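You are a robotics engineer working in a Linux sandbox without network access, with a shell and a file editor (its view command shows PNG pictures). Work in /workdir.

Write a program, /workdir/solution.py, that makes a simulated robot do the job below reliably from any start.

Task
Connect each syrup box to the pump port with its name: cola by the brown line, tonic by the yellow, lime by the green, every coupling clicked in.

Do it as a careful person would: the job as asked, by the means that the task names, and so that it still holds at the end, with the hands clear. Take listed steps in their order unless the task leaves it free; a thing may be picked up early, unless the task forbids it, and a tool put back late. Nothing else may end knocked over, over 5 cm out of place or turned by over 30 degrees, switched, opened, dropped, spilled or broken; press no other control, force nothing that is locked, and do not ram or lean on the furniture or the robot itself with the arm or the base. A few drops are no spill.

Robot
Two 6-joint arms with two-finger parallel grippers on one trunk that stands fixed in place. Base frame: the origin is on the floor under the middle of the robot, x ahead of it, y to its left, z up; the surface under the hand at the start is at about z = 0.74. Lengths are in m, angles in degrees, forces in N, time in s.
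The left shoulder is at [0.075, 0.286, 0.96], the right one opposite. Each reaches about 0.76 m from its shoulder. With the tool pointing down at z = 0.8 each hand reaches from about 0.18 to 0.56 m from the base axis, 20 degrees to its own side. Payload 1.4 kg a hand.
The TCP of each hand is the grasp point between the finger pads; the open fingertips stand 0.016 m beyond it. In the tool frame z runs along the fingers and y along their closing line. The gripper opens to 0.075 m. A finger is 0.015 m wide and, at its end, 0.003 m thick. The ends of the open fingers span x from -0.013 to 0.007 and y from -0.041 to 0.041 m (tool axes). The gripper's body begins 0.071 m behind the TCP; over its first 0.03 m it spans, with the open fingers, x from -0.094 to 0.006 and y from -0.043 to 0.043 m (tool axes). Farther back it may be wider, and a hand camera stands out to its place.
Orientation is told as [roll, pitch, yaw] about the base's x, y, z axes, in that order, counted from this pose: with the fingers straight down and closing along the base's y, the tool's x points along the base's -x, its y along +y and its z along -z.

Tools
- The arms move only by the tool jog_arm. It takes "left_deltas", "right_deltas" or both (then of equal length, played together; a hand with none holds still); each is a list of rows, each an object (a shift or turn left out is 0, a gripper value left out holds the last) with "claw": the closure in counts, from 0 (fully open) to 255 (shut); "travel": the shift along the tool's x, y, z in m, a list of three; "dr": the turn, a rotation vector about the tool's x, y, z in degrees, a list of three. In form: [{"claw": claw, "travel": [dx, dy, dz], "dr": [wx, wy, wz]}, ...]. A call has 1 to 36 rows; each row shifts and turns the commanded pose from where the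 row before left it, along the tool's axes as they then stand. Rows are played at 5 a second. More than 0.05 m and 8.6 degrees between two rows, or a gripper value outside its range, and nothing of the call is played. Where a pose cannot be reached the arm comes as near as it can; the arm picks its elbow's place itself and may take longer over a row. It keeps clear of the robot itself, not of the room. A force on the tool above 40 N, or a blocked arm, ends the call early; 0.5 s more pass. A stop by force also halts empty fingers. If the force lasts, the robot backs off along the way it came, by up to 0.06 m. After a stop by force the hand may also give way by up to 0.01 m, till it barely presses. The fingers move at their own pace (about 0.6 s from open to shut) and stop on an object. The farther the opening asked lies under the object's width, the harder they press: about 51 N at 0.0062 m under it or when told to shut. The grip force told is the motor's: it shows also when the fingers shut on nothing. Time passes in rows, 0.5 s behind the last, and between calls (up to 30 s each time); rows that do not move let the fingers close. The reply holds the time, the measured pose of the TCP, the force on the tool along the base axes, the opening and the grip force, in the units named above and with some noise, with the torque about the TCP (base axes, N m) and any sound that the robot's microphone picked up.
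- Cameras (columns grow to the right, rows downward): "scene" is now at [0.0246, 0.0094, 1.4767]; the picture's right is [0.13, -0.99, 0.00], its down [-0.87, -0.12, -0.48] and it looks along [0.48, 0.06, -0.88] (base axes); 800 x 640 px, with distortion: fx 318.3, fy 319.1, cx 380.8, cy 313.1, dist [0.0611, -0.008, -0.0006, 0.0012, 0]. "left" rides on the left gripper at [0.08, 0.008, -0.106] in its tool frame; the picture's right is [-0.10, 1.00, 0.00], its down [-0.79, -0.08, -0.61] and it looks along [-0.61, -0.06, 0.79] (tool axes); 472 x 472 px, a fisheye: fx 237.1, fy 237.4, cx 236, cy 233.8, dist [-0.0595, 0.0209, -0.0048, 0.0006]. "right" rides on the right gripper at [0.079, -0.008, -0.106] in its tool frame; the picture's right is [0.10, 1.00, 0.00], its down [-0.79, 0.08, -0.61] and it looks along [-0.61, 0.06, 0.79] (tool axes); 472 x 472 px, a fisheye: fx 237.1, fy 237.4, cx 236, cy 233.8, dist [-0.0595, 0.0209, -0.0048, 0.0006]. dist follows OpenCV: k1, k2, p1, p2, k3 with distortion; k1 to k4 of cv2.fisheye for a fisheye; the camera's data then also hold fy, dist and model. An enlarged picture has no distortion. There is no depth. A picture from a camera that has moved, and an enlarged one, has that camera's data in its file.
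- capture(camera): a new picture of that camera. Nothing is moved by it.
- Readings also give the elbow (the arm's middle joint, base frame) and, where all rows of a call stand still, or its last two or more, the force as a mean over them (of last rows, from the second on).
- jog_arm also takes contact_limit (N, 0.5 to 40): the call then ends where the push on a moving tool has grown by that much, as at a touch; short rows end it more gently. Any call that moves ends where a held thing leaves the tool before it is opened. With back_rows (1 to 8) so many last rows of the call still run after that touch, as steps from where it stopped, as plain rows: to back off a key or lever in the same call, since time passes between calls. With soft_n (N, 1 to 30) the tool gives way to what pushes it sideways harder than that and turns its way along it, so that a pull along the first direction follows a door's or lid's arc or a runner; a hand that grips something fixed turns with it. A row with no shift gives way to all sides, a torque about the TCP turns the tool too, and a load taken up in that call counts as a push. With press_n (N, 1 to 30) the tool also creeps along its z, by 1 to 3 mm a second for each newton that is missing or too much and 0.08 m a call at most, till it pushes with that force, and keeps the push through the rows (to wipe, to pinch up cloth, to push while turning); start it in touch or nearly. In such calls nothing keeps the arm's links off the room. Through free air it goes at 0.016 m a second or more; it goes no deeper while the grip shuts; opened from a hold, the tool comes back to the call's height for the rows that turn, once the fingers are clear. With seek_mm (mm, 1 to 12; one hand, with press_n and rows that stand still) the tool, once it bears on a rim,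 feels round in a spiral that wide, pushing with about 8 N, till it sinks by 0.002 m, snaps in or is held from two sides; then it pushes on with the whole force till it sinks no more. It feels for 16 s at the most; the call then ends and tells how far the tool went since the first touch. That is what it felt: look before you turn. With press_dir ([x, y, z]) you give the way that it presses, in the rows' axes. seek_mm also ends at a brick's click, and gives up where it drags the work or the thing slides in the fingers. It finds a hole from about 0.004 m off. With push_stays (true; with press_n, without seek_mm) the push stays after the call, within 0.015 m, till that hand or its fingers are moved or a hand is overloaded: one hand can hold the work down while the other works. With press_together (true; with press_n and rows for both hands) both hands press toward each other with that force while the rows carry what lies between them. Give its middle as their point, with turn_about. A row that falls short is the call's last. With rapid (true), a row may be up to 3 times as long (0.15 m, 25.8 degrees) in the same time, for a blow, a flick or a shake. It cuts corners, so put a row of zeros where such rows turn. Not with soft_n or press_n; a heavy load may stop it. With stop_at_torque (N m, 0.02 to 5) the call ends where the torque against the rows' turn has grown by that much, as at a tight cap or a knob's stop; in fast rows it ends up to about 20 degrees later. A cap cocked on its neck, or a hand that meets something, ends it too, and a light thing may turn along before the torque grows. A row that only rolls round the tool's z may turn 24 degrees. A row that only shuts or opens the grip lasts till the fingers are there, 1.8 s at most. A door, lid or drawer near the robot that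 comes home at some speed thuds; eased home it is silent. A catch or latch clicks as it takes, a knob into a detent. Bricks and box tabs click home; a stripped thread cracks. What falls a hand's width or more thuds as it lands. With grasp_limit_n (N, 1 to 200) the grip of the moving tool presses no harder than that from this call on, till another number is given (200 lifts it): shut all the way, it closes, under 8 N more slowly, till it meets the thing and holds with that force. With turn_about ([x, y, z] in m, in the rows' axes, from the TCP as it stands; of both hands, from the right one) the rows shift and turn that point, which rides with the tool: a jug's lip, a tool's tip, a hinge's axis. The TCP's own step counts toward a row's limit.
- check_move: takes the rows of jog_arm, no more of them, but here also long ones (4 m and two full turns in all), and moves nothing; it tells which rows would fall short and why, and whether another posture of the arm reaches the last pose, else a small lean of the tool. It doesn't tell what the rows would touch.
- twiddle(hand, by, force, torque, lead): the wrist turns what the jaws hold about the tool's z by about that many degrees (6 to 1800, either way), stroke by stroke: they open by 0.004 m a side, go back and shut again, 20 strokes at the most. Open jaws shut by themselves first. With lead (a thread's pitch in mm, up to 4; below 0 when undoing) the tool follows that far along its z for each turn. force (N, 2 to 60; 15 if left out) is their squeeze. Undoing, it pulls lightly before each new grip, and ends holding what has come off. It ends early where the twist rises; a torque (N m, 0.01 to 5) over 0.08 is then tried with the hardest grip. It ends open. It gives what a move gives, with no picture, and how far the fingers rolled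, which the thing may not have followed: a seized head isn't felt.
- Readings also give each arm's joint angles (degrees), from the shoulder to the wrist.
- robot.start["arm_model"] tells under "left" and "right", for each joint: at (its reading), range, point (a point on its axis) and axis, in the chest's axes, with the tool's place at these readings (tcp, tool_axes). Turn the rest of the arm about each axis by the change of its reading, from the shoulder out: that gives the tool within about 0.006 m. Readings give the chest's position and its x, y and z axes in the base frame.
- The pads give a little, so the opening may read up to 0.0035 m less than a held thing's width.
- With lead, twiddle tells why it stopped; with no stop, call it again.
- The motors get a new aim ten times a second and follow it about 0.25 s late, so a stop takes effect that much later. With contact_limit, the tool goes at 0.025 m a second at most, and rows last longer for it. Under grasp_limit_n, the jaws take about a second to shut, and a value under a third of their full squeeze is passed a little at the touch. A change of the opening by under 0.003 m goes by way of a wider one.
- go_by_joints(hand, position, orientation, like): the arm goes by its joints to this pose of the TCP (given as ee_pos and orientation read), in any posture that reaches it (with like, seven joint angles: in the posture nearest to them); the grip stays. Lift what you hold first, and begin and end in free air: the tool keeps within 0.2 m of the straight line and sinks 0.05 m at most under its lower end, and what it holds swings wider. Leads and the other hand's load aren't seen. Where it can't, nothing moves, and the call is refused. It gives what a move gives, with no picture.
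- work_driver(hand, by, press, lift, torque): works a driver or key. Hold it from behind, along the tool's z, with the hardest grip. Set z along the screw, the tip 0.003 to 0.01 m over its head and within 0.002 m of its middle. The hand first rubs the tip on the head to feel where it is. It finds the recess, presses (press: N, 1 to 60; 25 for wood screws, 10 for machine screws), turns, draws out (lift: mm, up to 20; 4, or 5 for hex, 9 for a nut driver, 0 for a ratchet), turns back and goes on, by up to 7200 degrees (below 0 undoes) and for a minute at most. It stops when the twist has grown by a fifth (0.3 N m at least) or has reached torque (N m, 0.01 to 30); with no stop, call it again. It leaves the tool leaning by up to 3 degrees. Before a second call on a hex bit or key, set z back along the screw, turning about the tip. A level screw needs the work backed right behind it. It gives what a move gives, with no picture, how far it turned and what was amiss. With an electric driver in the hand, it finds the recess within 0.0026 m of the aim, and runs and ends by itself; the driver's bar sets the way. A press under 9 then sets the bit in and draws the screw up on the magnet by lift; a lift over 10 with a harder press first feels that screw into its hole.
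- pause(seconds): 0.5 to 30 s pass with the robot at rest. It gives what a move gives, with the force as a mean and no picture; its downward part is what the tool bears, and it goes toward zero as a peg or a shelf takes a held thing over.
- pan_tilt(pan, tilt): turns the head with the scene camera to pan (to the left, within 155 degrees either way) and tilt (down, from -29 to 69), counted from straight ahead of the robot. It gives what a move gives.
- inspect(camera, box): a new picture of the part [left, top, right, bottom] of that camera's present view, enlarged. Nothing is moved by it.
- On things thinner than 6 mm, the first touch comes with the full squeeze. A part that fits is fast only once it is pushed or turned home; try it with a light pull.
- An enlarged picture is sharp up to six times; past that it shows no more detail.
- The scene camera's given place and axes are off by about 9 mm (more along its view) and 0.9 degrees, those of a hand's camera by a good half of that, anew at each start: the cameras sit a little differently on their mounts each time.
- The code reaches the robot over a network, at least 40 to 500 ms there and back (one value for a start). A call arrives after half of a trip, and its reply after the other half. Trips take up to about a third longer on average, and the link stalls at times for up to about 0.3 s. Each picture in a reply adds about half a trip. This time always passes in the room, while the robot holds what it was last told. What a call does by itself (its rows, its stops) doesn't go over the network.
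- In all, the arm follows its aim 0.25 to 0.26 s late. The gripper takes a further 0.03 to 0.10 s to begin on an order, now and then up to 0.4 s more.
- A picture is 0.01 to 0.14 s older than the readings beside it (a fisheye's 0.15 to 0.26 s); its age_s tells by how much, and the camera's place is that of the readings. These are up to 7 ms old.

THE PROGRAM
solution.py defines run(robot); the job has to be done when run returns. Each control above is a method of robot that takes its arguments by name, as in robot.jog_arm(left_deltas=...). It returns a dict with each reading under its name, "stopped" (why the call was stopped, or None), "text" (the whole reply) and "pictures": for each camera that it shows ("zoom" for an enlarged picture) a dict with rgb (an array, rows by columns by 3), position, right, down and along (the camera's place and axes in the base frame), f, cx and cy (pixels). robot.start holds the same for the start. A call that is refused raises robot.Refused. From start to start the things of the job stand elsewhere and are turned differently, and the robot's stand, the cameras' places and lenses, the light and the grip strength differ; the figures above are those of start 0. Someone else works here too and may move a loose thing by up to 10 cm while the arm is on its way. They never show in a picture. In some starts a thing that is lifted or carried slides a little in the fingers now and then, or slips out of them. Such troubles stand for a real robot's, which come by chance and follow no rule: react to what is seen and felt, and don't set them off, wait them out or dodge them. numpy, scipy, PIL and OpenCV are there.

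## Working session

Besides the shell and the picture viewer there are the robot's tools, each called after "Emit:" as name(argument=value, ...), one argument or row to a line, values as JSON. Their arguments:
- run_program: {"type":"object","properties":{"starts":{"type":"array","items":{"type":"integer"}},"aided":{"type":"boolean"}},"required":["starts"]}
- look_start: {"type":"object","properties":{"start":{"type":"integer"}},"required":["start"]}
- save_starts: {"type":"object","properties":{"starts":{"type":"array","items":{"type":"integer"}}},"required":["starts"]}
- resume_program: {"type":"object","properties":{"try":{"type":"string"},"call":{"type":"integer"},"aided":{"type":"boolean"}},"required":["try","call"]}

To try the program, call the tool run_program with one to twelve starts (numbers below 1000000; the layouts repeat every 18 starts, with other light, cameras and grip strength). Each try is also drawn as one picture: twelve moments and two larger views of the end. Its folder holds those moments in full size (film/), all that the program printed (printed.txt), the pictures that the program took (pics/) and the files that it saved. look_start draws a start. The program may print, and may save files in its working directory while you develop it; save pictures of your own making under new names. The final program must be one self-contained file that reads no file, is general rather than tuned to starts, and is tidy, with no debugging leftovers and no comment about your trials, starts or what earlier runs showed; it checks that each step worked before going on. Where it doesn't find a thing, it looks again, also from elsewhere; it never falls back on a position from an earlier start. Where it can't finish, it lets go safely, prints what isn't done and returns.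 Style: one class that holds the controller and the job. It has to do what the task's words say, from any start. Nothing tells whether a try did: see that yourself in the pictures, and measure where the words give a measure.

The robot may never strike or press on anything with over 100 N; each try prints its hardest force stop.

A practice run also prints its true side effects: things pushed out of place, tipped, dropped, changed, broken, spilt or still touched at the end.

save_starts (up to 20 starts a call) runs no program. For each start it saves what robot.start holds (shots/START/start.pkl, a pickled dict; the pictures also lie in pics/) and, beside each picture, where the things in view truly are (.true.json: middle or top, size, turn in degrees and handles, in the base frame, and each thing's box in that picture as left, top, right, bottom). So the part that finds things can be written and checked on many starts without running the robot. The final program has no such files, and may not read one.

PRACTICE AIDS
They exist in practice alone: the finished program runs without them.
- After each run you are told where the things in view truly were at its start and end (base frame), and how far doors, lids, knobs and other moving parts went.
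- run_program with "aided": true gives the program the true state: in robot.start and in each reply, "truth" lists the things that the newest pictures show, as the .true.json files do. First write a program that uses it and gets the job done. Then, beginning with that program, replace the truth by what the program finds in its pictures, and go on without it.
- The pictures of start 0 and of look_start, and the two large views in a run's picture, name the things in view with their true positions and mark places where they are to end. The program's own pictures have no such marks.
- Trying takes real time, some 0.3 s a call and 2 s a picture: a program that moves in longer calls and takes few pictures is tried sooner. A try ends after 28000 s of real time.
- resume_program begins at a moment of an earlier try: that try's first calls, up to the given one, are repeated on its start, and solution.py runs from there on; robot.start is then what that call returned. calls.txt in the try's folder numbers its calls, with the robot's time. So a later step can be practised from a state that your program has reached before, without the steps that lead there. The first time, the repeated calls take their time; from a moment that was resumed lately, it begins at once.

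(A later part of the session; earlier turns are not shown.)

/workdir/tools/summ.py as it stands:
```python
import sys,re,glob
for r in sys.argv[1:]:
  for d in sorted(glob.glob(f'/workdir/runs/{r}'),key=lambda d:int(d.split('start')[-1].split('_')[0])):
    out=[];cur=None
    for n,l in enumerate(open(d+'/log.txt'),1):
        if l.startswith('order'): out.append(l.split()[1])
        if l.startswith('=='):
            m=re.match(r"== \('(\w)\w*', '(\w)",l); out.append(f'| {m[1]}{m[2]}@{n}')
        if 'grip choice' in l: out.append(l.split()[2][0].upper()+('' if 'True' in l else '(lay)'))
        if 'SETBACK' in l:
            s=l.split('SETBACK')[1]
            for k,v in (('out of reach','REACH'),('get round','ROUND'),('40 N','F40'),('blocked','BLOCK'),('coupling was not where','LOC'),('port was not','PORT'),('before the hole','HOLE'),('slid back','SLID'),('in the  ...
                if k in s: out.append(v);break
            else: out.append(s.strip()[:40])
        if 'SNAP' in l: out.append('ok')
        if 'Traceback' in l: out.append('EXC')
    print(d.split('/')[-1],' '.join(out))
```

Emit:
run_program(
  starts=[216,219,223,230,237,232,217,227],
)

```text
start 216: the program ran to its end; ended at 733 s after 374 calls; force stops 0; side effects: none; picture: runs/031_start216/film.png
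truly, at the start (base frame, m): green line middle [0.434, -0.007, 0.744]; green coupling middle [0.421, 0.259, 0.749], turned 180.0 degrees; green coupling middle [0.446, -0.272, 0.749], turned 180.0 degrees; brown line middle [0.39, 0.006, 0.744]; brown coupling middle [0.381, 0.272, 0.749], turned 179.0 degrees; brown coupling middle [0.399, -0.26, 0.749], turned 179.0 degrees; yellow line middle [0.307, 0.01, 0.744]; yellow coupling middle [0.301, 0.276, 0.749], turned 178.0 degrees; yellow coupling middle [0.313, -0.256, 0.749], turned 179.0 degrees; syrup pump unit middle [0.556, -0.141, 0.794], turned -89.0 degrees; lime syrup box middle [0.571, 0.05, 0.786], turned -90.0 degrees; tonic syrup box middle [0.571, 0.155, 0.786], turned -90.0 degrees; teal takeaway box inner wall middle [0.405, 0.379, 0.741], turned to 0.0 degrees (shut 90.0, open 0.0); cola syrup box middle [0.571, 0.26, 0.786], turned -90.0 degrees; teal takeaway box left front ear middle [0.307, 0.423, 0.741], turned to 0.0 degrees (shut 90.0, open 0.0); teal takeaway box wall top middle [0.405, 0.401, 0.741], turned to 0.0 degrees (shut 90.0, open 0.0)
truly, at the end (base frame, m): green line middle [0.356, -0.011, 0.761]; green coupling middle [0.477, 0.05, 0.782], turned -80.0 degrees; green coupling middle [0.477, -0.142, 0.781], turned 97.0 degrees; brown line middle [0.364, 0.084, 0.759]; brown coupling middle [0.477, 0.26, 0.782], turned 133.0 degrees; brown coupling middle [0.476, -0.062, 0.782], turned -159.0 degrees; yellow line middle [0.373, -0.033, 0.762]; yellow coupling middle [0.477, 0.154, 0.782], turned -72.0 degrees; yellow coupling middle [0.477, -0.222, 0.782], turned -115.0 degrees; teal takeaway box left front ear middle [0.307, 0.423, 0.741], turned to 0.0 degrees (shut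 90.0, open 0.0); teal takeaway box left side middle [0.307, 0.528, 0.741], turned to 0.0 degrees (shut 90.0, open 0.0); small green bottle middle [0.265, -0.615, 0.802], turned -14.0 degrees; teal takeaway box front wall middle [0.405, 0.424, 0.741], turned to -0.0 degrees (shut 90.0, open 0.0); small purple bottle middle [0.35, -0.615, 0.802], turned 5.0 degrees; teal takeaway box wall top middle [0.405, 0.401, 0.741], turned to 0.0 degrees (shut 90.0, open 0.0); teal takeaway box middle [0.405, 0.528, 0.741], turned 0.0 degrees
truly, parts that move: teal takeaway box inner wall turns from 90 (shut) to 0 (open) degrees: 0 at the start, 0 to 0 on the way, 0 at the end; teal takeaway box left front ear turns from 90 (shut) to 0 (open) degrees: 0 at the start, 0 to 0 on the way, 0 at the end; teal takeaway box wall top turns from 90 (shut) to 0 (open) degrees: 0 at the start, 0 to 0 on the way, 0 at the end; teal takeaway box left side turns from 90 (shut) to 0 (open) degrees: 0 at the start, 0 to 0 on the way, 0 at the end; teal takeaway box front wall turns from 90 (shut) to 0 (open) degrees: -0 at the start, -0 to -0 on the way, -0 at the end; teal takeaway box left back ear turns from 90 (shut) to 0 (open) degrees: 0 at the start, 0 to 0 on the way, 0 at the end; teal takeaway box right front ear turns from 90 (shut) to 0 (open) degrees: 0 at the start, 0 to 0 on the way, 0 at the end
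LIME box: the fingers did not hold the coupling squarely
LIME box: the fingers did not get round the coupling
TONIC box: the fingers did not hold the coupling squarely
TONIC pump: the fingers did not hold the coupling squarely
TONIC pump: the fingers did not get round the coupling
All three lines are connected and every coupling has clicked in.
attempts 12 plugged 6 t 731.1

start 219: the program ran to its end; ended at 616 s after 374 calls; force stops 0; side effects: none; picture: runs/031_start219/film.png
truly, at the start (base frame, m): green line middle [0.476, 0.013, 0.744]; green coupling middle [0.473, 0.279, 0.749], turned 178.0 degrees; green coupling middle [0.478, -0.253, 0.749], turned 177.0 degrees; brown line middle [0.366, -0.009, 0.744]; brown coupling middle [0.32, 0.252, 0.749], turned -177.0 degrees; brown coupling middle [0.429, -0.267, 0.749], turned -174.0 degrees; yellow line middle [0.407, 0.041, 0.746]; yellow coupling middle [0.423, 0.305, 0.749], turned 179.0 degrees; yellow coupling middle [0.353, -0.219, 0.749], turned -106.0 degrees; syrup pump unit middle [0.594, -0.17, 0.794], turned -87.0 degrees; lime syrup box middle [0.621, 0.05, 0.786], turned -90.0 degrees; small green bottle middle [0.315, -0.615, 0.802], turned -14.0 degrees; tonic syrup box middle [0.621, 0.155, 0.786], turned -90.0 degrees; small purple bottle middle [0.4, -0.615, 0.802], turned 5.0 degrees
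truly, at the end (base frame, m): green line middle [0.396, -0.05, 0.759]; green coupling middle [0.527, 0.05, 0.782], turned -58.0 degrees; green coupling middle [0.527, -0.17, 0.781], turned -158.0 degrees; brown line middle [0.416, 0.081, 0.765]; brown coupling middle [0.527, 0.26, 0.782], turned -15.0 degrees; brown coupling middle [0.526, -0.09, 0.782], turned 115.0 degrees; yellow line middle [0.435, -0.05, 0.772]; yellow coupling middle [0.527, 0.154, 0.782], turned -60.0 degrees; yellow coupling middle [0.527, -0.249, 0.782], turned -83.0 degrees; teal takeaway box left front ear middle [0.357, 0.423, 0.741], turned to 0.0 degrees (shut 90.0, open 0.0); teal takeaway box left side middle [0.357, 0.528, 0.741], turned to 0.0 degrees (shut 90.0, open 0.0); small green bottle middle [0.315, -0.615, 0.802], turned -14.0 degrees; small purple bottle middle [0.4, -0.615, 0.802], turned 5.0 degrees; teal takeaway box left back ear middle [0.357, 0.631, 0.741], turned to 0.0 degrees (shut 90.0, open 0.0); teal takeaway box front wall middle [0.455, 0.424, 0.741], turned to -0.0 degrees (shut 90.0, open 0.0); teal takeaway box middle [0.455, 0.528, 0.741], turned 0.0 degrees
truly, parts that move: teal takeaway box left front ear turns from 90 (shut) to 0 (open) degrees: 0 at the start, 0 to 0 on the way, 0 at the end; teal takeaway box left side turns from 90 (shut) to 0 (open) degrees: 0 at the start, 0 to 0 on the way, 0 at the end; teal takeaway box left back ear turns from 90 (shut) to 0 (open) degrees: 0 at the start, 0 to 0 on the way, 0 at the end; teal takeaway box front wall turns from 90 (shut) to 0 (open) degrees: -0 at the start, -0 to -0 on the way, -0 at the end; teal takeaway box wall top turns from 90 (shut) to 0 (open) degrees: 0 at the start, 0 to 0 on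 the way, 0 at the end; teal takeaway box inner wall turns from 90 (shut) to 0 (open) degrees: 0 at the start, 0 to 0 on the way, 0 at the end; teal takeaway box right front ear turns from 90 (shut) to 0 (open) degrees: 0 at the start, 0 to 0 on the way, 0 at the end
COLA pump: the fingers did not get round the coupling
LIME box: the fingers did not hold the coupling squarely
TONIC box: the fingers did not hold the coupling squarely
TONIC pump: the fingers did not hold the coupling squarely
All three lines are connected and every coupling has clicked in.
attempts 11 plugged 6 t 615.3

start 223: the program ran to its end; ended at 576 s after 329 calls; force stops 0; side effects: none; picture: runs/031_start223/film.png
truly, at the start (base frame, m): green line middle [0.429, 0.061, 0.744]; green coupling middle [0.429, 0.327, 0.749], turned 177.0 degrees; green coupling middle [0.428, -0.205, 0.749], turned 177.0 degrees; brown line middle [0.385, 0.064, 0.744]; brown coupling middle [0.384, 0.33, 0.749], turned 177.0 degrees; brown coupling middle [0.386, -0.202, 0.749], turned 177.0 degrees; yellow line middle [0.301, 0.054, 0.744]; yellow coupling middle [0.321, 0.319, 0.749], turned 172.0 degrees; yellow coupling middle [0.28, -0.211, 0.749], turned 173.0 degrees; syrup pump unit middle [0.547, -0.094, 0.794], turned -92.0 degrees; lime syrup box middle [0.571, 0.1, 0.786], turned -90.0 degrees; tonic syrup box middle [0.571, 0.205, 0.786], turned -90.0 degrees
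truly, at the end (base frame, m): green line middle [0.356, 0.037, 0.76]; green coupling middle [0.477, 0.1, 0.782], turned -83.0 degrees; green coupling middle [0.477, -0.098, 0.782], turned -139.0 degrees; brown line middle [0.365, 0.13, 0.759]; brown coupling middle [0.477, 0.31, 0.782], turned -50.0 degrees; brown coupling middle [0.476, -0.019, 0.782], turned 168.0 degrees; yellow line middle [0.377, 0.011, 0.771]; yellow coupling middle [0.477, 0.204, 0.782], turned -93.0 degrees; yellow coupling middle [0.476, -0.178, 0.782], turned -77.0 degrees; small green bottle middle [0.265, -0.565, 0.802], turned -14.0 degrees; teal takeaway box left front ear middle [0.307, 0.473, 0.741], turned to 0.0 degrees (shut 90.0, open 0.0); small purple bottle middle [0.35, -0.565, 0.802], turned 5.0 degrees; teal takeaway box left side middle [0.307, 0.578, 0.741], turned to 0.0 degrees (shut 90.0, open 0.0); teal takeaway box wall top middle [0.405, 0.451, 0.741], turned to 0.0 degrees (shut 90.0, open 0.0); teal takeaway box front wall middle [0.405, 0.474, 0.741], turned to -0.0 degrees (shut 90.0, open 0.0); teal takeaway box inner wall middle [0.405, 0.429, 0.741], turned to 0.0 degrees (shut 90.0, open 0.0)
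truly, parts that move: teal takeaway box left front ear turns from 90 (shut) to 0 (open) degrees: 0 at the start, 0 to 0 on the way, 0 at the end; teal takeaway box left side turns from 90 (shut) to 0 (open) degrees: 0 at the start, 0 to 0 on the way, 0 at the end; teal takeaway box wall top turns from 90 (shut) to 0 (open) degrees: 0 at the start, 0 to 0 on the way, 0 at the end; teal takeaway box front wall turns from 90 (shut) to 0 (open) degrees: -0 at the start, -0 to -0 on the way, -0 at the end; teal takeaway box inner wall turns from 90 (shut) to 0 (open) degrees: 0 at the start, 0 to 0 on the way, 0 at the end; teal takeaway box right front ear turns from 90 (shut) to 0 (open) degrees: 0 at the start, 0 to 0 on the way, 0 at the end; teal takeaway box left back ear turns from 90 (shut) to 0 (open) degrees: 0 at the start, 0 to 0 on the way, 0 at the end
LIME box: the fingers did not hold the coupling squarely
TONIC box: the fingers did not hold the coupling squarely
TONIC pump: the fingers did not hold the coupling squarely
All three lines are connected and every coupling has clicked in.
attempts 9 plugged 6 t 574.6

start 230: the program ran to its end; ended at 586 s after 360 calls; force stops 0; side effects: none; picture: runs/031_start230/film.png
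truly, at the start (base frame, m): green line middle [0.482, -0.01, 0.744]; green coupling middle [0.482, 0.256, 0.749], turned 178.0 degrees; green coupling middle [0.482, -0.276, 0.749], turned 177.0 degrees; brown line middle [0.435, 0.006, 0.744]; brown coupling middle [0.444, 0.272, 0.749], turned 175.0 degrees; brown coupling middle [0.426, -0.259, 0.749], turned 175.0 degrees; yellow line middle [0.349, -0.006, 0.744]; yellow coupling middle [0.377, 0.258, 0.749], turned 171.0 degrees; yellow coupling middle [0.321, -0.271, 0.749], turned 171.0 degrees; syrup pump unit middle [0.593, -0.162, 0.794], turned -89.0 degrees; lime syrup box middle [0.621, 0.05, 0.786], turned -90.0 degrees; tonic syrup box middle [0.621, 0.155, 0.786], turned -90.0 degrees; small green bottle middle [0.315, -0.615, 0.802], turned -14.0 degrees; small purple bottle middle [0.4, -0.615, 0.802], turned 5.0 degrees; teal takeaway box inner wall middle [0.455, 0.379, 0.741], turned to 0.0 degrees (shut 90.0, open 0.0); teal takeaway box left front ear middle [0.357, 0.423, 0.741], turned to 0.0 degrees (shut 90.0, open 0.0)
truly, at the end (base frame, m): green line middle [0.407, -0.021, 0.76]; green coupling middle [0.527, 0.05, 0.782], turned -107.0 degrees; green coupling middle [0.527, -0.161, 0.781], turned -160.0 degrees; brown line middle [0.418, 0.073, 0.759]; brown coupling middle [0.527, 0.259, 0.782], turned -87.0 degrees; brown coupling middle [0.526, -0.082, 0.782], turned 114.0 degrees; yellow line middle [0.431, -0.046, 0.773]; yellow coupling middle [0.527, 0.154, 0.782], turned -91.0 degrees; yellow coupling middle [0.526, -0.241, 0.782], turned -66.0 degrees; teal takeaway box left front ear middle [0.357, 0.423, 0.741], turned to 0.0 degrees (shut 90.0, open 0.0); teal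 takeaway box left side middle [0.357, 0.528, 0.741], turned to 0.0 degrees (shut 90.0, open 0.0); small green bottle middle [0.315, -0.615, 0.802], turned -14.0 degrees; small purple bottle middle [0.4, -0.615, 0.802], turned 5.0 degrees; teal takeaway box front wall middle [0.455, 0.424, 0.741], turned to -0.0 degrees (shut 90.0, open 0.0); teal takeaway box wall top middle [0.455, 0.401, 0.741], turned to 0.0 degrees (shut 90.0, open 0.0); teal takeaway box inner wall middle [0.455, 0.379, 0.741], turned to 0.0 degrees (shut 90.0, open 0.0)
truly, parts that move: teal takeaway box inner wall turns from 90 (shut) to 0 (open) degrees: 0 at the start, 0 to 0 on the way, 0 at the end; teal takeaway box left front ear turns from 90 (shut) to 0 (open) degrees: 0 at the start, 0 to 0 on the way, 0 at the end; teal takeaway box left side turns from 90 (shut) to 0 (open) degrees: 0 at the start, 0 to 0 on the way, 0 at the end; teal takeaway box front wall turns from 90 (shut) to 0 (open) degrees: -0 at the start, -0 to -0 on the way, -0 at the end; teal takeaway box wall top turns from 90 (shut) to 0 (open) degrees: 0 at the start, 0 to 0 on the way, 0 at the end; teal takeaway box left back ear turns from 90 (shut) to 0 (open) degrees: 0 at the start, 0 to 0 on the way, 0 at the end; teal takeaway box right front ear turns from 90 (shut) to 0 (open) degrees: 0 at the start, 0 to 0 on the way, 0 at the end
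LIME box: the fingers did not get round the coupling
LIME box: the fingers did not get round the coupling
LIME box: the fingers did not hold the coupling squarely
TONIC box: the fingers did not hold the coupling squarely
TONIC pump: the fingers did not hold the coupling squarely
All three lines are connected and every coupling has clicked in.
attempts 11 plugged 6 t 585.4

start 237: the program ran to its end; ended at 616 s after 348 calls; force stops 0; side effects: none; picture: runs/031_start237/film.png
truly, at the start (base frame, m): green line middle [0.476, 0.013, 0.744]; green coupling middle [0.473, 0.279, 0.749], turned 178.0 degrees; green coupling middle [0.478, -0.253, 0.749], turned 177.0 degrees; brown line middle [0.366, -0.009, 0.744]; brown coupling middle [0.32, 0.252, 0.749], turned -177.0 degrees; brown coupling middle [0.429, -0.267, 0.749], turned -174.0 degrees; yellow line middle [0.407, 0.041, 0.746]; yellow coupling middle [0.423, 0.305, 0.749], turned 179.0 degrees; yellow coupling middle [0.353, -0.219, 0.749], turned -106.0 degrees; teal takeaway box left front ear middle [0.357, 0.423, 0.741], turned to 0.0 degrees (shut 90.0, open 0.0); teal takeaway box left side middle [0.357, 0.528, 0.741], turned to 0.0 degrees (shut 90.0, open 0.0); teal takeaway box front wall middle [0.455, 0.424, 0.741], turned to -0.0 degrees (shut 90.0, open 0.0); teal takeaway box wall top middle [0.455, 0.401, 0.741], turned to 0.0 degrees (shut 90.0, open 0.0); teal takeaway box inner wall middle [0.455, 0.379, 0.741], turned to 0.0 degrees (shut 90.0, open 0.0); teal takeaway box middle [0.455, 0.528, 0.741], turned 0.0 degrees; teal takeaway box left back ear middle [0.357, 0.631, 0.741], turned to 0.0 degrees (shut 90.0, open 0.0)
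truly, at the end (base frame, m): green line middle [0.408, -0.028, 0.759]; green coupling middle [0.527, 0.05, 0.782], turned -55.0 degrees; green coupling middle [0.527, -0.168, 0.781], turned -158.0 degrees; brown line middle [0.418, 0.073, 0.758]; brown coupling middle [0.527, 0.26, 0.781], turned 0.0 degrees; brown coupling middle [0.526, -0.088, 0.782], turned 154.0 degrees; yellow line middle [0.435, -0.05, 0.772]; yellow coupling middle [0.527, 0.154, 0.782], turned -82.0 degrees; yellow coupling middle [0.527, -0.248, 0.782], turned -178.0 degrees; teal takeaway box left front ear middle [0.357, 0.423, 0.741], turned to 0.0 degrees (shut 90.0, open 0.0); teal takeaway box left side middle [0.357, 0.528, 0.741], turned to 0.0 degrees (shut 90.0, open 0.0); small green bottle middle [0.315, -0.615, 0.802], turned -14.0 degrees; small purple bottle middle [0.4, -0.615, 0.802], turned 5.0 degrees; teal takeaway box left back ear middle [0.357, 0.631, 0.741], turned to 0.0 degrees (shut 90.0, open 0.0); teal takeaway box front wall middle [0.455, 0.424, 0.741], turned to -0.0 degrees (shut 90.0, open 0.0); teal takeaway box middle [0.455, 0.528, 0.741], turned 0.0 degrees
truly, parts that move: teal takeaway box left front ear turns from 90 (shut) to 0 (open) degrees: 0 at the start, 0 to 0 on the way, 0 at the end; teal takeaway box left side turns from 90 (shut) to 0 (open) degrees: 0 at the start, 0 to 0 on the way, 0 at the end; teal takeaway box front wall turns from 90 (shut) to 0 (open) degrees: -0 at the start, -0 to -0 on the way, -0 at the end; teal takeaway box wall top turns from 90 (shut) to 0 (open) degrees: 0 at the start, 0 to 0 on the way, 0 at the end; teal takeaway box inner wall turns from 90 (shut) to 0 (open) degrees: 0 at the start, 0 to 0 on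 the way, 0 at the end; teal takeaway box left back ear turns from 90 (shut) to 0 (open) degrees: 0 at the start, 0 to 0 on the way, 0 at the end; teal takeaway box right front ear turns from 90 (shut) to 0 (open) degrees: 0 at the start, 0 to 0 on the way, 0 at the end
LIME box: the fingers did not hold the coupling squarely
TONIC box: the fingers did not hold the coupling squarely
TONIC pump: the fingers did not hold the coupling squarely
All three lines are connected and every coupling has clicked in.
attempts 9 plugged 6 t 615.3

start 232: the program ran to its end; ended at 959 s after 501 calls; force stops 0; side effects: none; picture: runs/031_start232/film.png
truly, at the start (base frame, m): green line middle [0.482, 0.14, 0.744]; green coupling middle [0.482, 0.406, 0.749], turned 178.0 degrees; green coupling middle [0.482, -0.126, 0.749], turned 177.0 degrees; brown line middle [0.444, 0.162, 0.744]; brown coupling middle [0.445, 0.428, 0.749], turned 177.0 degrees; brown coupling middle [0.444, -0.104, 0.749], turned 177.0 degrees; yellow line middle [0.363, 0.161, 0.744]; yellow coupling middle [0.345, 0.426, 0.749], turned -179.0 degrees; yellow coupling middle [0.381, -0.104, 0.749], turned -179.0 degrees; small green bottle middle [0.315, -0.465, 0.802], turned -14.0 degrees; small purple bottle middle [0.4, -0.465, 0.802], turned 5.0 degrees; small blue bottle middle [0.315, -0.575, 0.802], turned -7.0 degrees; small orange bottle middle [0.4, -0.575, 0.802], turned 9.0 degrees; lime syrup box middle [0.621, 0.2, 0.786], turned -90.0 degrees; tonic syrup box middle [0.621, 0.305, 0.786], turned -90.0 degrees; bitters stand middle [0.615, -0.505, 0.76], turned 0.0 degrees
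truly, at the end (base frame, m): green line middle [0.406, 0.134, 0.76]; green coupling middle [0.527, 0.201, 0.782], turned -87.0 degrees; green coupling middle [0.527, -0.003, 0.781], turned -147.0 degrees; brown line middle [0.415, 0.229, 0.759]; brown coupling middle [0.527, 0.41, 0.782], turned -54.0 degrees; brown coupling middle [0.526, 0.077, 0.782], turned -122.0 degrees; yellow line middle [0.43, 0.111, 0.772]; yellow coupling middle [0.527, 0.305, 0.782], turned 90.0 degrees; yellow coupling middle [0.526, -0.083, 0.782], turned -78.0 degrees; small green bottle middle [0.315, -0.465, 0.802], turned -14.0 degrees; small purple bottle middle [0.4, -0.465, 0.802], turned 5.0 degrees; small blue bottle middle [0.315, -0.575, 0.802], turned -7.0 degrees; teal takeaway box left front ear middle [0.357, 0.573, 0.741], turned to -0.0 degrees (shut 90.0, open 0.0); small orange bottle middle [0.4, -0.575, 0.802], turned 9.0 degrees; teal takeaway box inner wall middle [0.455, 0.529, 0.741], turned to 0.0 degrees (shut 90.0, open 0.0); teal takeaway box wall top middle [0.455, 0.552, 0.741], turned to 0.0 degrees (shut 90.0, open 0.0)
truly, parts that move: teal takeaway box left front ear turns from 90 (shut) to 0 (open) degrees: 0 at the start, 0 to 0 on the way, -0 at the end; teal takeaway box inner wall turns from 90 (shut) to 0 (open) degrees: 0 at the start, 0 to 0 on the way, 0 at the end; teal takeaway box wall top turns from 90 (shut) to 0 (open) degrees: 0 at the start, 0 to 0 on the way, 0 at the end; teal takeaway box front wall turns from 90 (shut) to 0 (open) degrees: -0 at the start, -0 to -0 on the way, -0 at the end; teal takeaway box left side turns from 90 (shut) to 0 (open) degrees: 0 at the start, 0 to 0 on the way, 0 at the end; teal takeaway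 box right front ear turns from 90 (shut) to 0 (open) degrees: -0 at the start, -0 to -0 on the way, -0 at the end
LIME pump: the fingers did not get round the coupling
LIME pump: the fingers did not get round the coupling
LIME pump: the fingers did not get round the coupling
LIME pump: the fingers did not get round the coupling
LIME box: the fingers did not hold the coupling squarely
TONIC box: the fingers did not hold the coupling squarely
TONIC pump: the fingers did not hold the coupling squarely
TONIC pump: a pose was out of reach
TONIC pump: the coupling was not where it had been seen
TONIC pump: the fingers did not get round the coupling
TONIC pump: a pose was out of reach
All three lines are connected and every coupling has clicked in.
attempts 19 plugged 6 t 957.4

start 217: the program ran to its end; ended at 601 s after 342 calls; force stops 0; side effects: none; picture: runs/031_start217/film.png
truly, at the start (base frame, m): green line middle [0.486, 0.083, 0.744]; green coupling middle [0.503, 0.348, 0.749], turned 174.0 degrees; green coupling middle [0.47, -0.183, 0.749], turned 173.0 degrees; brown line middle [0.428, 0.11, 0.744]; brown coupling middle [0.424, 0.376, 0.749], turned 178.0 degrees; brown coupling middle [0.432, -0.156, 0.749], turned 178.0 degrees; yellow line middle [0.357, 0.085, 0.744]; yellow coupling middle [0.341, 0.35, 0.749], turned -180.0 degrees; yellow coupling middle [0.372, -0.181, 0.749], turned -179.0 degrees; small green bottle middle [0.315, -0.515, 0.802], turned -14.0 degrees; small purple bottle middle [0.4, -0.515, 0.802], turned 5.0 degrees; small blue bottle middle [0.315, -0.625, 0.802], turned -7.0 degrees; small orange bottle middle [0.4, -0.625, 0.802], turned 9.0 degrees; lime syrup box middle [0.621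, 0.15, 0.786], turned -90.0 degrees; tonic syrup box middle [0.621, 0.255, 0.786], turned -90.0 degrees; syrup pump unit middle [0.607, -0.07, 0.794], turned -96.0 degrees
truly, at the end (base frame, m): green line middle [0.396, 0.045, 0.76]; green coupling middle [0.527, 0.15, 0.782], turned -73.0 degrees; green coupling middle [0.527, -0.078, 0.782], turned -144.0 degrees; brown line middle [0.418, 0.178, 0.767]; brown coupling middle [0.527, 0.36, 0.782], turned 21.0 degrees; brown coupling middle [0.527, 0.002, 0.782], turned 168.0 degrees; yellow line middle [0.439, 0.046, 0.774]; yellow coupling middle [0.527, 0.254, 0.782], turned 46.0 degrees; yellow coupling middle [0.526, -0.157, 0.782], turned -88.0 degrees; small green bottle middle [0.315, -0.515, 0.802], turned -14.0 degrees; small purple bottle middle [0.4, -0.515, 0.802], turned 5.0 degrees; teal takeaway box left front ear middle [0.357, 0.523, 0.741], turned to 0.0 degrees (shut 90.0, open 0.0); small blue bottle middle [0.315, -0.625, 0.802], turned -7.0 degrees; teal takeaway box left side middle [0.357, 0.628, 0.741], turned to 0.0 degrees (shut 90.0, open 0.0); teal takeaway box inner wall middle [0.455, 0.479, 0.741], turned to 0.0 degrees (shut 90.0, open 0.0); teal takeaway box wall top middle [0.455, 0.501, 0.741], turned to 0.0 degrees (shut 90.0, open 0.0)
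truly, parts that move: teal takeaway box left front ear turns from 90 (shut) to 0 (open) degrees: 0 at the start, 0 to 0 on the way, 0 at the end; teal takeaway box inner wall turns from 90 (shut) to 0 (open) degrees: 0 at the start, 0 to 0 on the way, 0 at the end; teal takeaway box left side turns from 90 (shut) to 0 (open) degrees: 0 at the start, 0 to 0 on the way, 0 at the end; teal takeaway box wall top turns from 90 (shut) to 0 (open) degrees: 0 at the start, 0 to 0 on the way, 0 at the end; teal takeaway box front wall turns from 90 (shut) to 0 (open) degrees: -0 at the start, -0 to -0 on the way, -0 at the end; teal takeaway box right front ear turns from 90 (shut) to 0 (open) degrees: 0 at the start, 0 to 0 on the way, 0 at the end
LIME box: the fingers did not hold the coupling squarely
TONIC box: the fingers did not hold the coupling squarely
TONIC pump: the fingers did not hold the coupling squarely
All three lines are connected and every coupling has clicked in.
attempts 10 plugged 6 t 600.0

start 227: the program ran to its end; ended at 931 s after 515 calls; force stops 3, the hardest at 40 N; side effects: none; picture: runs/031_start227/film.png
truly, at the start (base frame, m): green line middle [0.497, 0.038, 0.744]; green coupling middle [0.513, 0.304, 0.749], turned 174.0 degrees; green coupling middle [0.482, -0.227, 0.749], turned 174.0 degrees; brown line middle [0.445, 0.013, 0.744]; brown coupling middle [0.447, 0.28, 0.749], turned 177.0 degrees; brown coupling middle [0.444, -0.252, 0.749], turned 176.0 degrees; yellow line middle [0.357, 0.026, 0.744]; yellow coupling middle [0.381, 0.291, 0.749], turned 172.0 degrees; yellow coupling middle [0.332, -0.239, 0.749], turned 172.0 degrees; small green bottle middle [0.315, -0.615, 0.802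], turned -14.0 degrees; small purple bottle middle [0.4, -0.615, 0.802], turned 5.0 degrees; small blue bottle middle [0.315, -0.725, 0.802], turned -7.0 degrees; small orange bottle middle [0.4, -0.725, 0.802], turned 9.0 degrees; lime syrup box middle [0.621, 0.05, 0.786], turned -90.0 degrees; tonic syrup box middle [0.621, 0.155, 0.786], turned -90.0 degrees; teal takeaway box inner wall middle [0.455, 0.379, 0.741], turned to 0.0 degrees (shut 90.0, open 0.0)
truly, at the end (base frame, m): green line middle [0.404, -0.023, 0.761]; green coupling middle [0.527, 0.05, 0.782], turned -116.0 degrees; green coupling middle [0.517, -0.173, 0.782], turned 175.0 degrees; brown line middle [0.418, 0.072, 0.759]; brown coupling middle [0.527, 0.26, 0.782], turned -90.0 degrees; brown coupling middle [0.523, -0.094, 0.782], turned -175.0 degrees; yellow line middle [0.431, -0.048, 0.76]; yellow coupling middle [0.527, 0.154, 0.782], turned -54.0 degrees; yellow coupling middle [0.51, -0.252, 0.782], turned 115.0 degrees; teal takeaway box left front ear middle [0.357, 0.423, 0.741], turned to 0.0 degrees (shut 90.0, open 0.0); teal takeaway box left side middle [0.357, 0.528, 0.741], turned to 0.0 degrees (shut 90.0, open 0.0); small green bottle middle [0.315, -0.615, 0.802], turned -14.0 degrees; small purple bottle middle [0.4, -0.615, 0.802], turned 5.0 degrees; teal takeaway box front wall middle [0.455, 0.424, 0.741], turned to -0.0 degrees (shut 90.0, open 0.0); teal takeaway box wall top middle [0.455, 0.401, 0.741], turned to 0.0 degrees (shut 90.0, open 0.0); teal takeaway box left back ear middle [0.357, 0.631, 0.741], turned to 0.0 degrees (shut 90.0, open 0.0)
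truly, parts that move: teal takeaway box inner wall turns from 90 (shut) to 0 (open) degrees: 0 at the start, 0 to 0 on the way, 0 at the end; teal takeaway box left front ear turns from 90 (shut) to 0 (open) degrees: 0 at the start, 0 to 0 on the way, 0 at the end; teal takeaway box left side turns from 90 (shut) to 0 (open) degrees: 0 at the start, 0 to 0 on the way, 0 at the end; teal takeaway box front wall turns from 90 (shut) to 0 (open) degrees: -0 at the start, -0 to -0 on the way, -0 at the end; teal takeaway box wall top turns from 90 (shut) to 0 (open) degrees: 0 at the start, 0 to 0 on the way, 0 at the end; teal takeaway box left back ear turns from 90 (shut) to 0 (open) degrees: 0 at the start, 0 to 0 on the way, 0 at the end; teal takeaway box right front ear turns from 90 (shut) to 0 (open) degrees: 0 at the start, 0 to 0 on the way, 0 at the end
COLA pump: the fingers did not get round the coupling
COLA pump: the fingers did not hold the coupling squarely
COLA pump: the fingers did not hold the coupling squarely
COLA pump: the fingers did not hold the coupling squarely
LIME box: the fingers did not hold the coupling squarely
TONIC box: stopped in row 1 (left hand): the force on the tool passed its limit at 40 N (the readings are from after the stop); the commanded pose is now the measured one
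TONIC box: the fingers did not hold the coupling squarely
TONIC pump: the fingers did not hold the coupling squarely
TONIC pump: stopped in row 3 (right hand): the force on the tool passed its limit at 40 N (the readings are from after the stop); the commanded pose is now the measured one
TONIC pump: stopped in row 3 (right hand): the force on the tool passed its limit at 40 N (the readings are from after the stop); the commanded pose is now the measured one
All three lines are connected and every coupling has clicked in.
attempts 18 plugged 6 t 929.8
```

```bash
cd /workdir; python3 tools/summ.py '031_*'; grep -c "leant on" runs/031_*/log.txt; for r in 232 227; do echo "--- $r"; grep -n "find_couplings\|grip choice\|SETBACK\|^==\|lay \|  grip \|INJECT\|   ! " runs/031_start$r/log.txt | sed -n "/'pump', 'TONIC'/,\$p" | cut -c1-190 | head -48; done
```

```text
031_start216 R | pC@21 R ok | pL@67 R ok L | bL@117 L SQUARE | bL@146 L ROUND | bL@160 L(lay) | bL@176 L ok | bT@218 L SQUARE | bT@239 L ok | pT@281 R SQUARE | pT@302 R ROUND | pT@316 R ok | bC@358 L ok
031_start217 L | pC@9 L ok R | pL@56 R ok L(lay) | bL@100 L(lay) | bL@118 L SQUARE | bL@146 L ok L | bT@200 L SQUARE | bT@221 L ok | pT@263 R SQUARE | pT@284 R ok | bC@326 L ok
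031_start219 R | pC@21 R ROUND | pC@39 R ok | pL@83 R(lay) | pL@103 R ok L | bL@149 L SQUARE | bL@180 L ok | bT@224 L SQUARE | bT@245 L ok | pT@291 R SQUARE | pT@316 R ok | bC@361 L ok
031_start223 R | pC@9 R ok | pL@52 R ok L | bL@99 L SQUARE | bL@133 L ok L | bT@195 L SQUARE | bT@216 L ok | pT@258 R SQUARE | pT@279 R ok | bC@321 L ok
031_start227 R | pC@21 R ROUND | pC@39 R SQUARE | pC@58 R SQUARE | pC@77 R SQUARE | pC@96 R(lay) | pC@112 R ok | pL@154 R ok L(lay) | bL@197 L(lay) | bL@218 L SQUARE | bL@248 L ok L | bT@307 L F40 | bT@323 L SQUARE | bT@344 L ok | pT@386 R SQUARE | pT@407 R F40 | pT@420 R F40 | pT@433 R ok | bC@475 L ok
031_start230 R | pC@9 R ok | pL@55 R ok L | bL@101 L ROUND | bL@116 L ROUND | bL@130 L SQUARE | bL@158 L ok L | bT@214 L SQUARE | bT@235 L ok | pT@277 R SQUARE | pT@298 R ok | bC@353 L ok
031_start232 L | pC@23 L ok | pL@70 L(lay) ROUND | pL@84 R(lay) ROUND | pL@99 R(lay) ROUND | pL@113 R(lay) ROUND | pL@127 L ok L | bL@174 L SQUARE | bL@202 L(lay) | bL@222 L ok | bT@264 L SQUARE | bT@289 L ok | pT@331 R SQUARE | pT@356 R REACH | pT@364 R LOC | pT@383 R ROUND | pT@401 L(lay) | pT@421 R REACH | pT@429 R ok | bC@477 L ok
031_start237 R | pC@21 R ok | pL@67 R ok L | bL@122 L SQUARE | bL@151 L ok L | bT@207 L SQUARE | bT@228 L ok | pT@270 R SQUARE | pT@290 R ok | bC@339 L ok
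runs/031_start216/log.txt:0
runs/031_start217/log.txt:0
runs/031_start219/log.txt:0
runs/031_start223/log.txt:0
runs/031_start227/log.txt:0
runs/031_start230/log.txt:0
runs/031_start232/log.txt:0
runs/031_start237/log.txt:0
--- 232
331:== ('pump', 'TONIC') t 576.5
334:  #156 find_couplings [(1.0, [0.406, -0.082], -72), (0.3, [0.388, -0.038], 102), (0.28, [0.358, 0.218], -108)] 0.5s
335:  grip choice right rpy [ -0. -30.   8.] w 0.037 at [-8.9 -1.3 -4. ] True room 59 clutter 0.01 margin 12 2.7s
348:  grip 0.0164 49.8
351:  INJECT high
352:   ! 616.7 ['heard: thud']
353:  grip 0.0 35.3
355:  SETBACK the fingers did not hold the coupling squarely t 620.7
356:== ('pump', 'TONIC') t 627.8
359:  #166 find_couplings [(0.98, [0.481, -0.04], -54), (0.32, [0.451, -0.005], 119), (0.31, [0.361, 0.259], 84)] 0.5s
360:  grip choice right rpy [ -0. -30.   8.] w 0.037 at [-8.9 -1.3 -4. ] True room 9 clutter 0.00 margin 34 2.6s
363:  SETBACK a pose was out of reach t 638.1
364:== ('pump', 'TONIC') t 652.4
367:  #170 find_couplings [(0.98, [0.481, -0.04], -54), (0.31, [0.451, -0.005], 119), (0.31, [0.361, 0.259], 84)] 0.5s
368:  grip choice right rpy [  9.2 -29.7 -12.6] w 0.037 at [-8.8  1.8 -4. ] True room 9 clutter 0.00 margin 16 2.9s
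382:  SETBACK the coupling was not where it had been seen t 695.8
383:== ('pump', 'TONIC') t 702.7
386:  #180 find_couplings [(0.99, [0.498, -0.028], -41), (0.31, [0.361, 0.259], 84), (0.29, [0.465, 0.004], 132)] 0.6s
387:  grip choice right rpy [  0. -30.  24.] w 0.045 at [-8.2 -3.7 -4. ] True room 9 clutter 0.00 margin 45 2.2s
400:  SETBACK the fingers did not get round the coupling t 743.0
401:== ('pump', 'TONIC') t 749.1
404:  #189 find_couplings [(0.99, [0.498, -0.028], -41), (0.3, [0.361, 0.259], 84), (0.29, [0.465, 0.004], 132)] 0.5s
405:  grip choice left rpy [  0. -30.   0.] w 0.026 at [-44.    0.   -6.5] False room 8 clutter 0.02 margin 60 2.4s
418:  grip 0.0047 50.1
419:  lay [ 0.461 -0.07   0.751] -40.872044799842776
421:== ('pump', 'TONIC') t 796.6
424:  #198 find_couplings [(0.98, [0.468, -0.041], -48), (0.31, [0.36, 0.263], -131), (0.3, [0.436, -0.007], 119)] 0.5s
425:  grip choice right rpy [  0. -30.   0.] w 0.034 at [-9.  0. -4.] True room 21 clutter 0.00 margin 31 2.3s
428:  SETBACK a pose was out of reach t 806.6
429:== ('pump', 'TONIC') t 821.0
432:  #202 find_couplings [(0.99, [0.469, -0.043], -48), (0.31, [0.36, 0.263], -131), (0.31, [0.436, -0.007], 119)] 0.5s
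433:  grip choice right rpy [  0. -30.  16.] w 0.040 at [-8.7 -2.5 -4. ] True room 22 clutter 0.00 margin 49 2.3s
448:  grip 0.0162 50.0
465:   ! 886.2 ['heard: snap']
474:  #220 find_couplings [(0.85, [0.447, 0.49], 66), (0.27, [0.481, -0.425], 96), (0.27, [0.426, 0.452], -126)] 0.5s
475:  #221 find_couplings [(0.25, [0.373, -0.5], -54), (0.21, [0.319, -0.44], -149), (0.2, [0.343, -0.511], -72)] 0.3s
476:  #222 find_couplings [(0.25, [0.507, -0.064], -36), (0.24, [0.484, -0.05], 156), (0.23, [0.495, 0.334], 48)] 0.4s
477:== ('box', 'COLA') t 898.5
480:  #225 find_couplings [(0.83, [0.448, 0.491], 66), (0.29, [0.481, -0.425], 96), (0.27, [0.426, 0.451], -126)] 0.7s
481:  grip choice left rpy [  0. -30.   0.] w 0.034 at [-9.  0. -4.] True room 55 clutter 0.00 margin 65 2.3s
492:  grip 0.0164 50.1
509:   ! 947.5 ['heard: snap', 'stopped in row 8 (left hand): the arm was blocked; the commanded pose is now the measured one']
--- 227
386:== ('pump', 'TONIC') t 712.8
389:  #178 find_couplings [(1.0, [0.333, -0.257], -78), (0.46, [0.658, 0.458], 12), (0.37, [0.666, 0.373], 18)] 0.6s
390:  grip choice right rpy [  0. -30.   0.] w 0.034 at [-9.  0. -4.] True room 90 clutter 0.00 margin 18 2.4s
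399:  grip 0.0162 56.0
402:  INJECT high
403:   ! 747.8 ['heard: thud']
404:  grip 0.0003 40.2
406:  SETBACK the fingers did not hold the coupling squarely t 752.0
407:== ('pump', 'TONIC') t 758.9
410:  #186 find_couplings [(0.98, [0.493, -0.245], -48), (0.45, [0.658, 0.458], 12), (0.37, [0.666, 0.373], 0)] 0.6s
411:  grip choice right rpy [  9.2 -29.7  -4.6] w 0.034 at [-9.   0.6 -4. ] True room 3 clutter 0.00 margin 60 1.9s
418:   ! 778.9 ['stopped in row 3 (right hand): the force on the tool passed its limit at 40 N (the readings are from after the stop); the commanded pose is now the measured one']
419:  SETBACK stopped in row 3 (right hand): the force on the tool passed its limit at 40 N (the readings are from after the stop); the commanded pose is now the measured one t 778.9
420:== ('pump', 'TONIC') t 784.3
423:  #192 find_couplings [(0.98, [0.493, -0.245], -48), (0.46, [0.658, 0.458], 12), (0.37, [0.666, 0.373], 0)] 0.6s
424:  grip choice right rpy [  0. -30.  24.] w 0.045 at [-8.2 -3.7 -4. ] True room 4 clutter 0.00 margin 64 2.3s
431:   ! 804.4 ['stopped in row 3 (right hand): the force on the tool passed its limit at 40 N (the readings are from after the stop); the commanded pose is now the measured one']
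432:  SETBACK stopped in row 3 (right hand): the force on the tool passed its limit at 40 N (the readings are from after the stop); the commanded pose is now the measured one t 804.4
433:== ('pump', 'TONIC') t 809.3
436:  #198 find_couplings [(0.99, [0.493, -0.245], -48), (0.46, [0.658, 0.458], 12), (0.38, [0.666, 0.373], 0)] 0.5s
437:  grip choice right rpy [  0. -22.   8.] w 0.029 at [-10.1  -1.4  -4. ] True room 2 clutter 0.00 margin 63 2.2s
446:  grip 0.0165 56.1
463:   ! 851.8 ['heard: snap', 'stopped in row 8 (right hand): the arm was blocked; the commanded pose is now the measured one']
472:  #212 find_couplings [(0.96, [0.393, 0.262], 59), (0.17, [0.363, 0.188], 59), (0.17, [0.373, 0.226], -126)] 0.2s
473:  #213 find_couplings [(0.22, [0.409, -0.14], 132), (0.22, [0.336, -0.017], 138), (0.16, [0.369, -0.046], -41)] 0.2s
474:  #214 find_couplings [(0.45, [0.658, 0.458], 12), (0.37, [0.666, 0.373], 0), (0.35, [0.627, 0.37], -174)] 0.5s
475:== ('box', 'COLA') t 863.8
478:  #217 find_couplings [(0.97, [0.393, 0.262], 59), (0.22, [0.372, 0.221], -126), (0.17, [0.36, 0.184], 59)] 0.2s
479:  grip choice left rpy [  0. -30.   0.] w 0.034 at [-9.  0. -4.] True room 71 clutter 0.00 margin 44 2.4s
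492:  grip 0.0167 55.6
514:   ! 917.9 ['heard: snap', 'stopped in row 8 (left hand): the arm was blocked; the commanded pose is now the measured one']
```

```bash
cd /workdir && sed -n '360,400p;425,428p' runs/031_start232/log.txt | cut -c1-330; sed -n '307,322p;411,419p' runs/031_start227/log.txt | cut -c1-200; grep -n "out of reach" runs/02[3-8]*/log.txt runs/030*/log.txt | cut -c1-200 | head
```

```text
  grip choice right rpy [ -0. -30.   8.] w 0.037 at [-8.9 -1.3 -4. ] True room 9 clutter 0.00 margin 34 2.6s
    reach err [-1.3 -0.3 -1.1] miss [ 0.2  0.1 -0.3  0.1  0.9  0.3] lag [ 0.   0.1 -0.1  0.1  0.1  0. ] t 638.1
  #167 find_lying_coupling (0.04, array([ -3.2,  -7.1,   2.1, -16.7,  -3.1,   4.1]), array([0.47, 0.86], dtype=float32)) 9.3s
  SETBACK a pose was out of reach t 638.1
== ('pump', 'TONIC') t 652.4
  #168 find_ports [('bC', 0.86, [0.562, 0.445])] 1.1s
  #169 find_ports [('pT', 0.85, [0.535, -0.046])] 0.9s
  #170 find_couplings [(0.98, [0.481, -0.04], -54), (0.31, [0.451, -0.005], 119), (0.31, [0.361, 0.259], 84)] 0.5s
  grip choice right rpy [  9.2 -29.7 -12.6] w 0.037 at [-8.8  1.8 -4. ] True room 9 clutter 0.00 margin 16 2.9s
    reach err [-0.3  1.3 -1.7] miss [ 0.2 -0.5  0.7 -0.3  0.9  0.5] lag [ 0.   0.   0.4 -0.2  0.1  0. ] t 663.5
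  #171 find_lying_coupling (0.04, array([-2. , -7.2, -0. , -3.5, -5.9,  0.5]), array([0.53, 0.59], dtype=float32)) 18.8s
    reach err [-2.4 -2.1  0.3] miss [-0.   0.8 -1.4  0.5 -0.  -0.1] lag [-0.   0.4 -0.4  0.   0.1 -0.1] t 684.3
  #172 find_lying_coupling (0.008, array([ 0.4, -5.2, -0.5, -1.5, -3.1,  3.6]), array([0.49, 0.42])) 0.9s
  #173 find_lying_coupling (0.022, array([ -3.8,  -7.2,   1.9, -11.5,   2.3,   5.1]), array([0.5 , 0.81])) 1.6s
    reach err [ 1.8  2.2 -0.7] miss [-0.1  0.  -0.1  0.8 -0.2  0.2] lag [-0.1  0.4 -0.4  0.4 -0.   0. ] t 688.8
  #174 find_lying_coupling (0.008, array([ 1.6, -2. , -1.5, -2. ,  0.5, -0. ]), array([0.57, 0.87])) 0.8s
    reach err [4.4 4.6 1.9] miss [-0.1  0.7 -0.7  1.8 -0.1  0.3] lag [-0.1  0.8 -0.8  1.2 -0.1  0. ] t 691.2
  #175 find_lying_coupling (0.008, array([-1.1,  1.7, -0.5,  0.3,  0.1, -0.1]), array([0.62, 0.88])) 0.9s
    reach err [4.9 4.2 2.8] miss [-0.1  0.8 -0.6  1.7 -0.2  0.3] lag [-0.1  1.2 -1.1  1.9 -0.1  0.2] t 693.4
  #176 find_lying_coupling (0.008, array([-0.5,  0. ,  0. , -0.3,  0.1, -0.1]), array([0.61, 0.89])) 0.9s
    reach err [21.  15.7  2.2] miss [ 0.  -0.8  2.9  4.  -0.5  0.7] lag [-0.1  0.7 -0.3  2.7 -0.3  0.6] t 695.8
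  #177 find_lying_coupling (0.008, array([-6.1,  9.5, -5.9,  1.8,  6.8, -2.5]), array([0.14, 0.21])) 0.9s
  SETBACK the coupling was not where it had been seen t 695.8
== ('pump', 'TONIC') t 702.7
  #178 find_ports [('bC', 0.86, [0.562, 0.445])] 1.1s
  #179 find_ports [('pT', 0.85, [0.535, -0.046])] 0.8s
  #180 find_couplings [(0.99, [0.498, -0.028], -41), (0.31, [0.361, 0.259], 84), (0.29, [0.465, 0.004], 132)] 0.6s
  grip choice right rpy [  0. -30.  24.] w 0.045 at [-8.2 -3.7 -4. ] True room 9 clutter 0.00 margin 45 2.2s
    reach err [-1.7 -0.6 -1.5] miss [ 0.1 -0.1  0.  -0.4  0.7  0.4] lag [ 0.   0.   0.  -0.2  0.   0. ] t 712.4
  #181 find_lying_coupling (0.04, array([-6.2, -5.9,  6.8, -5.3, -4.7,  0.7]), array([0.59, 0.63], dtype=float32)) 18.8s
    reach err [0.1 0.1 1.4] miss [ 0.1  0.3 -0.2  0.1  0.2  0.2] lag [ 0.   0.1 -0.1 -0.1  0.1  0.1] t 732.9
  #182 find_lying_coupling (0.008, array([ -1.7,  -3.6,  -1.1, -11.7,   0.7,  -1. ]), array([0.54, 0.89])) 0.9s
    reach err [-0.1 -0.  -2.6] miss [ 0.  -0.3 -0.1  0.2 -0.  -0.1] lag [ 0.   0.  -0.1 -0.   0.1  0. ] t 735.6
  #183 find_lying_coupling (0.008, array([-3.3, -1.1, -3.2, -0.2,  0.3,  0.9]), array([0.62, 0.89])) 0.8s
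    reach err [ 1.9 -2.1  6.3] miss [ 0.   0.   1.2 -1.5 -1.  -0.6] lag [ 0.   0.   0.5 -0.8 -0.4 -0.3] t 738.2
  #184 find_lying_coupling (0.008, array([-1.4,  1.1, -1.5,  0.5,  0.1,  0.3]), array([0.64, 0.81])) 0.8s
    reach err [ 3.1 -2.8  8. ] miss [ 0.1  0.9 -0.1 -0.5 -1.2 -0.6] lag [ 0.   0.5  0.5 -1.  -1.  -0.6] t 740.6
  #185 find_lying_coupling (0.008, array([ 0.1, -0.3,  1.3,  0.1,  0.2, -0.1]), array([0.63, 0.86])) 0.7s
    reach err [1.5 1.8 4.7] miss [ 0.   0.7 -0.1  0.2  0.3  0.2] lag [ 0.   0.8  0.4 -1.  -0.9 -0.6] t 743.0
  #186 find_lying_coupling (0.008, array([-0.2, -0.4, -1.5, -0. , -0.1,  0.1]), array([0.65, 0.85])) 0.9s
  SETBACK the fingers did not get round the coupling t 743.0
  grip choice right rpy [  0. -30.   0.] w 0.034 at [-9.  0. -4.] True room 21 clutter 0.00 margin 31 2.3s
    reach err [-1.7  0.1 -1.5] miss [ 0.2 -0.1 -0.  -0.1  0.9  0.5] lag [ 0.   0.  -0.  -0.1  0.1  0. ] t 806.6
  #199 find_lying_coupling (0.04, array([ -3.4,  -7.4,   1.7, -16.1,  -2.1,  -0.4]), array([0.49, 0.88], dtype=float32)) 9.3s
  SETBACK a pose was out of reach t 806.6
== ('box', 'TONIC') t 582.8
  #142 find_ports [('bT', 0.92, [0.547, 0.139]), ('bC', 0.93, [0.546, 0.243])] 1.1s
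  #143 find_ports [('pT', 0.9, [0.525, -0.263])] 1.2s
  #144 find_couplings [(1.0, [0.456, 0.241], 48), (0.99, [0.34, -0.253], -96), (0.45, [0.658, 0.458], 12)] 0.7s
  grip choice left rpy [  0. -30.   0.] w 0.034 at [-9.   0.   1.5] True room 41 clutter 0.14 margin 58 2.4s
    reach err [-2.5 -3.5 -2.2] miss [-0.2 -0.3  0.2 -0.5  0.9  0.4] lag [ 0.  -0.2  0.1 -0.3  0.1  0. ] t 593.5
  #145 find_lying_coupling (0.04, array([14.6, 13.6, -0.7,  0.4, -3.4, -2.7]), array([0.68, 0.91], dtype=float32)) 3.1s
    reach err [-0.3  0.6  1.2] miss [ 0.1  0.3 -0.2  0.   0.1  0. ] lag [ 0.1  0.  -0.  -0.2  0.2  0. ] t 598.7
  #146 find_lying_coupling (0.008, array([-1.5,  1.2, -0.8,  0.2, -0.8,  0.1]), array([0.64, 0.88])) 0.8s
    reach err [-0.1  1.3  0.7] miss [ 0.2  0.2 -0.3  0.3  0.1  0.5] lag [ 0.2  0.1 -0.1 -0.1  0.2  0.3] t 601.3
  #147 find_lying_coupling (0.008, array([-4.6, -1.8,  0.8,  0.1,  0.4, -0. ]), array([0.62, 0.88])) 0.8s
    reach err [ 0.1 -0.5  0.2] miss [-0.1 -0.   0.1 -0.2 -0.1 -0.3] lag [ 0.1  0.1 -0.1 -0.2  0.2  0.1] t 603.7
  #148 find_lying_coupling (0.008, array([-1.6, -0.2,  0.2,  0.3,  0.2,  0. ]), array([0.54, 0.87])) 0.9s
   ! 605.8 ['stopped in row 1 (left hand): the force on the tool passed its limit at 40 N (the readings are from after the stop); the commanded pose is now the measured one']
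  grip 0.0188 0.0
  SETBACK stopped in row 1 (left hand): the force on the tool passed its limit at 40 N (the readings are from after the stop); the commanded pose is now the measured one t 605.8
  grip choice right rpy [  9.2 -29.7  -4.6] w 0.034 at [-9.   0.6 -4. ] True room 3 clutter 0.00 margin 60 1.9s
    reach err [-6.1  3.5 -3.8] miss [-0.5  0.  -0.7 -0.2  0.6  0.7] lag [-0.1  0.  -0.4 -0.1  0.   0. ] t 768.3
  #187 find_lying_coupling (0.04, array([-14.8,  -3.2, -14.7,   3.6,   1.8,   0.7]), array([0.67, 0.96], dtype=float32)) 3.4s
    reach err [2.  0.9 1.2] miss [-0.1 -0.2  0.6 -0.5 -0.  -0.2] lag [-0.1 -0.1 -0.  -0.4 -0.  -0.1] t 773.8
  #188 find_lying_coupling (0.008, array([ 0.7,  1.2, -0.4, -0.4,  0.9, -0. ]), array([0.64, 0.9 ])) 0.8s
    reach err [0.8 0.1 0.2] miss [ 0.1 -0.   0.   0.2  0.1  0.1] lag [-0.1 -0.1 -0.  -0.3 -0.  -0.1] t 776.4
  #189 find_lying_coupling (0.008, array([ 1.3,  1. ,  0.5, -0.1,  0.3,  0.1]), array([0.6 , 0.88])) 0.8s
   ! 778.9 ['stopped in row 3 (right hand): the force on the tool passed its limit at 40 N (the readings are from after the stop); the commanded pose is now the measured one']
  SETBACK stopped in row 3 (right hand): the force on the tool passed its limit at 40 N (the readings are from after the stop); the commanded pose is now the measured one t 778.9
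runs/026_start232/log.txt:193:  SETBACK a pose was out of reach t 277.5
```

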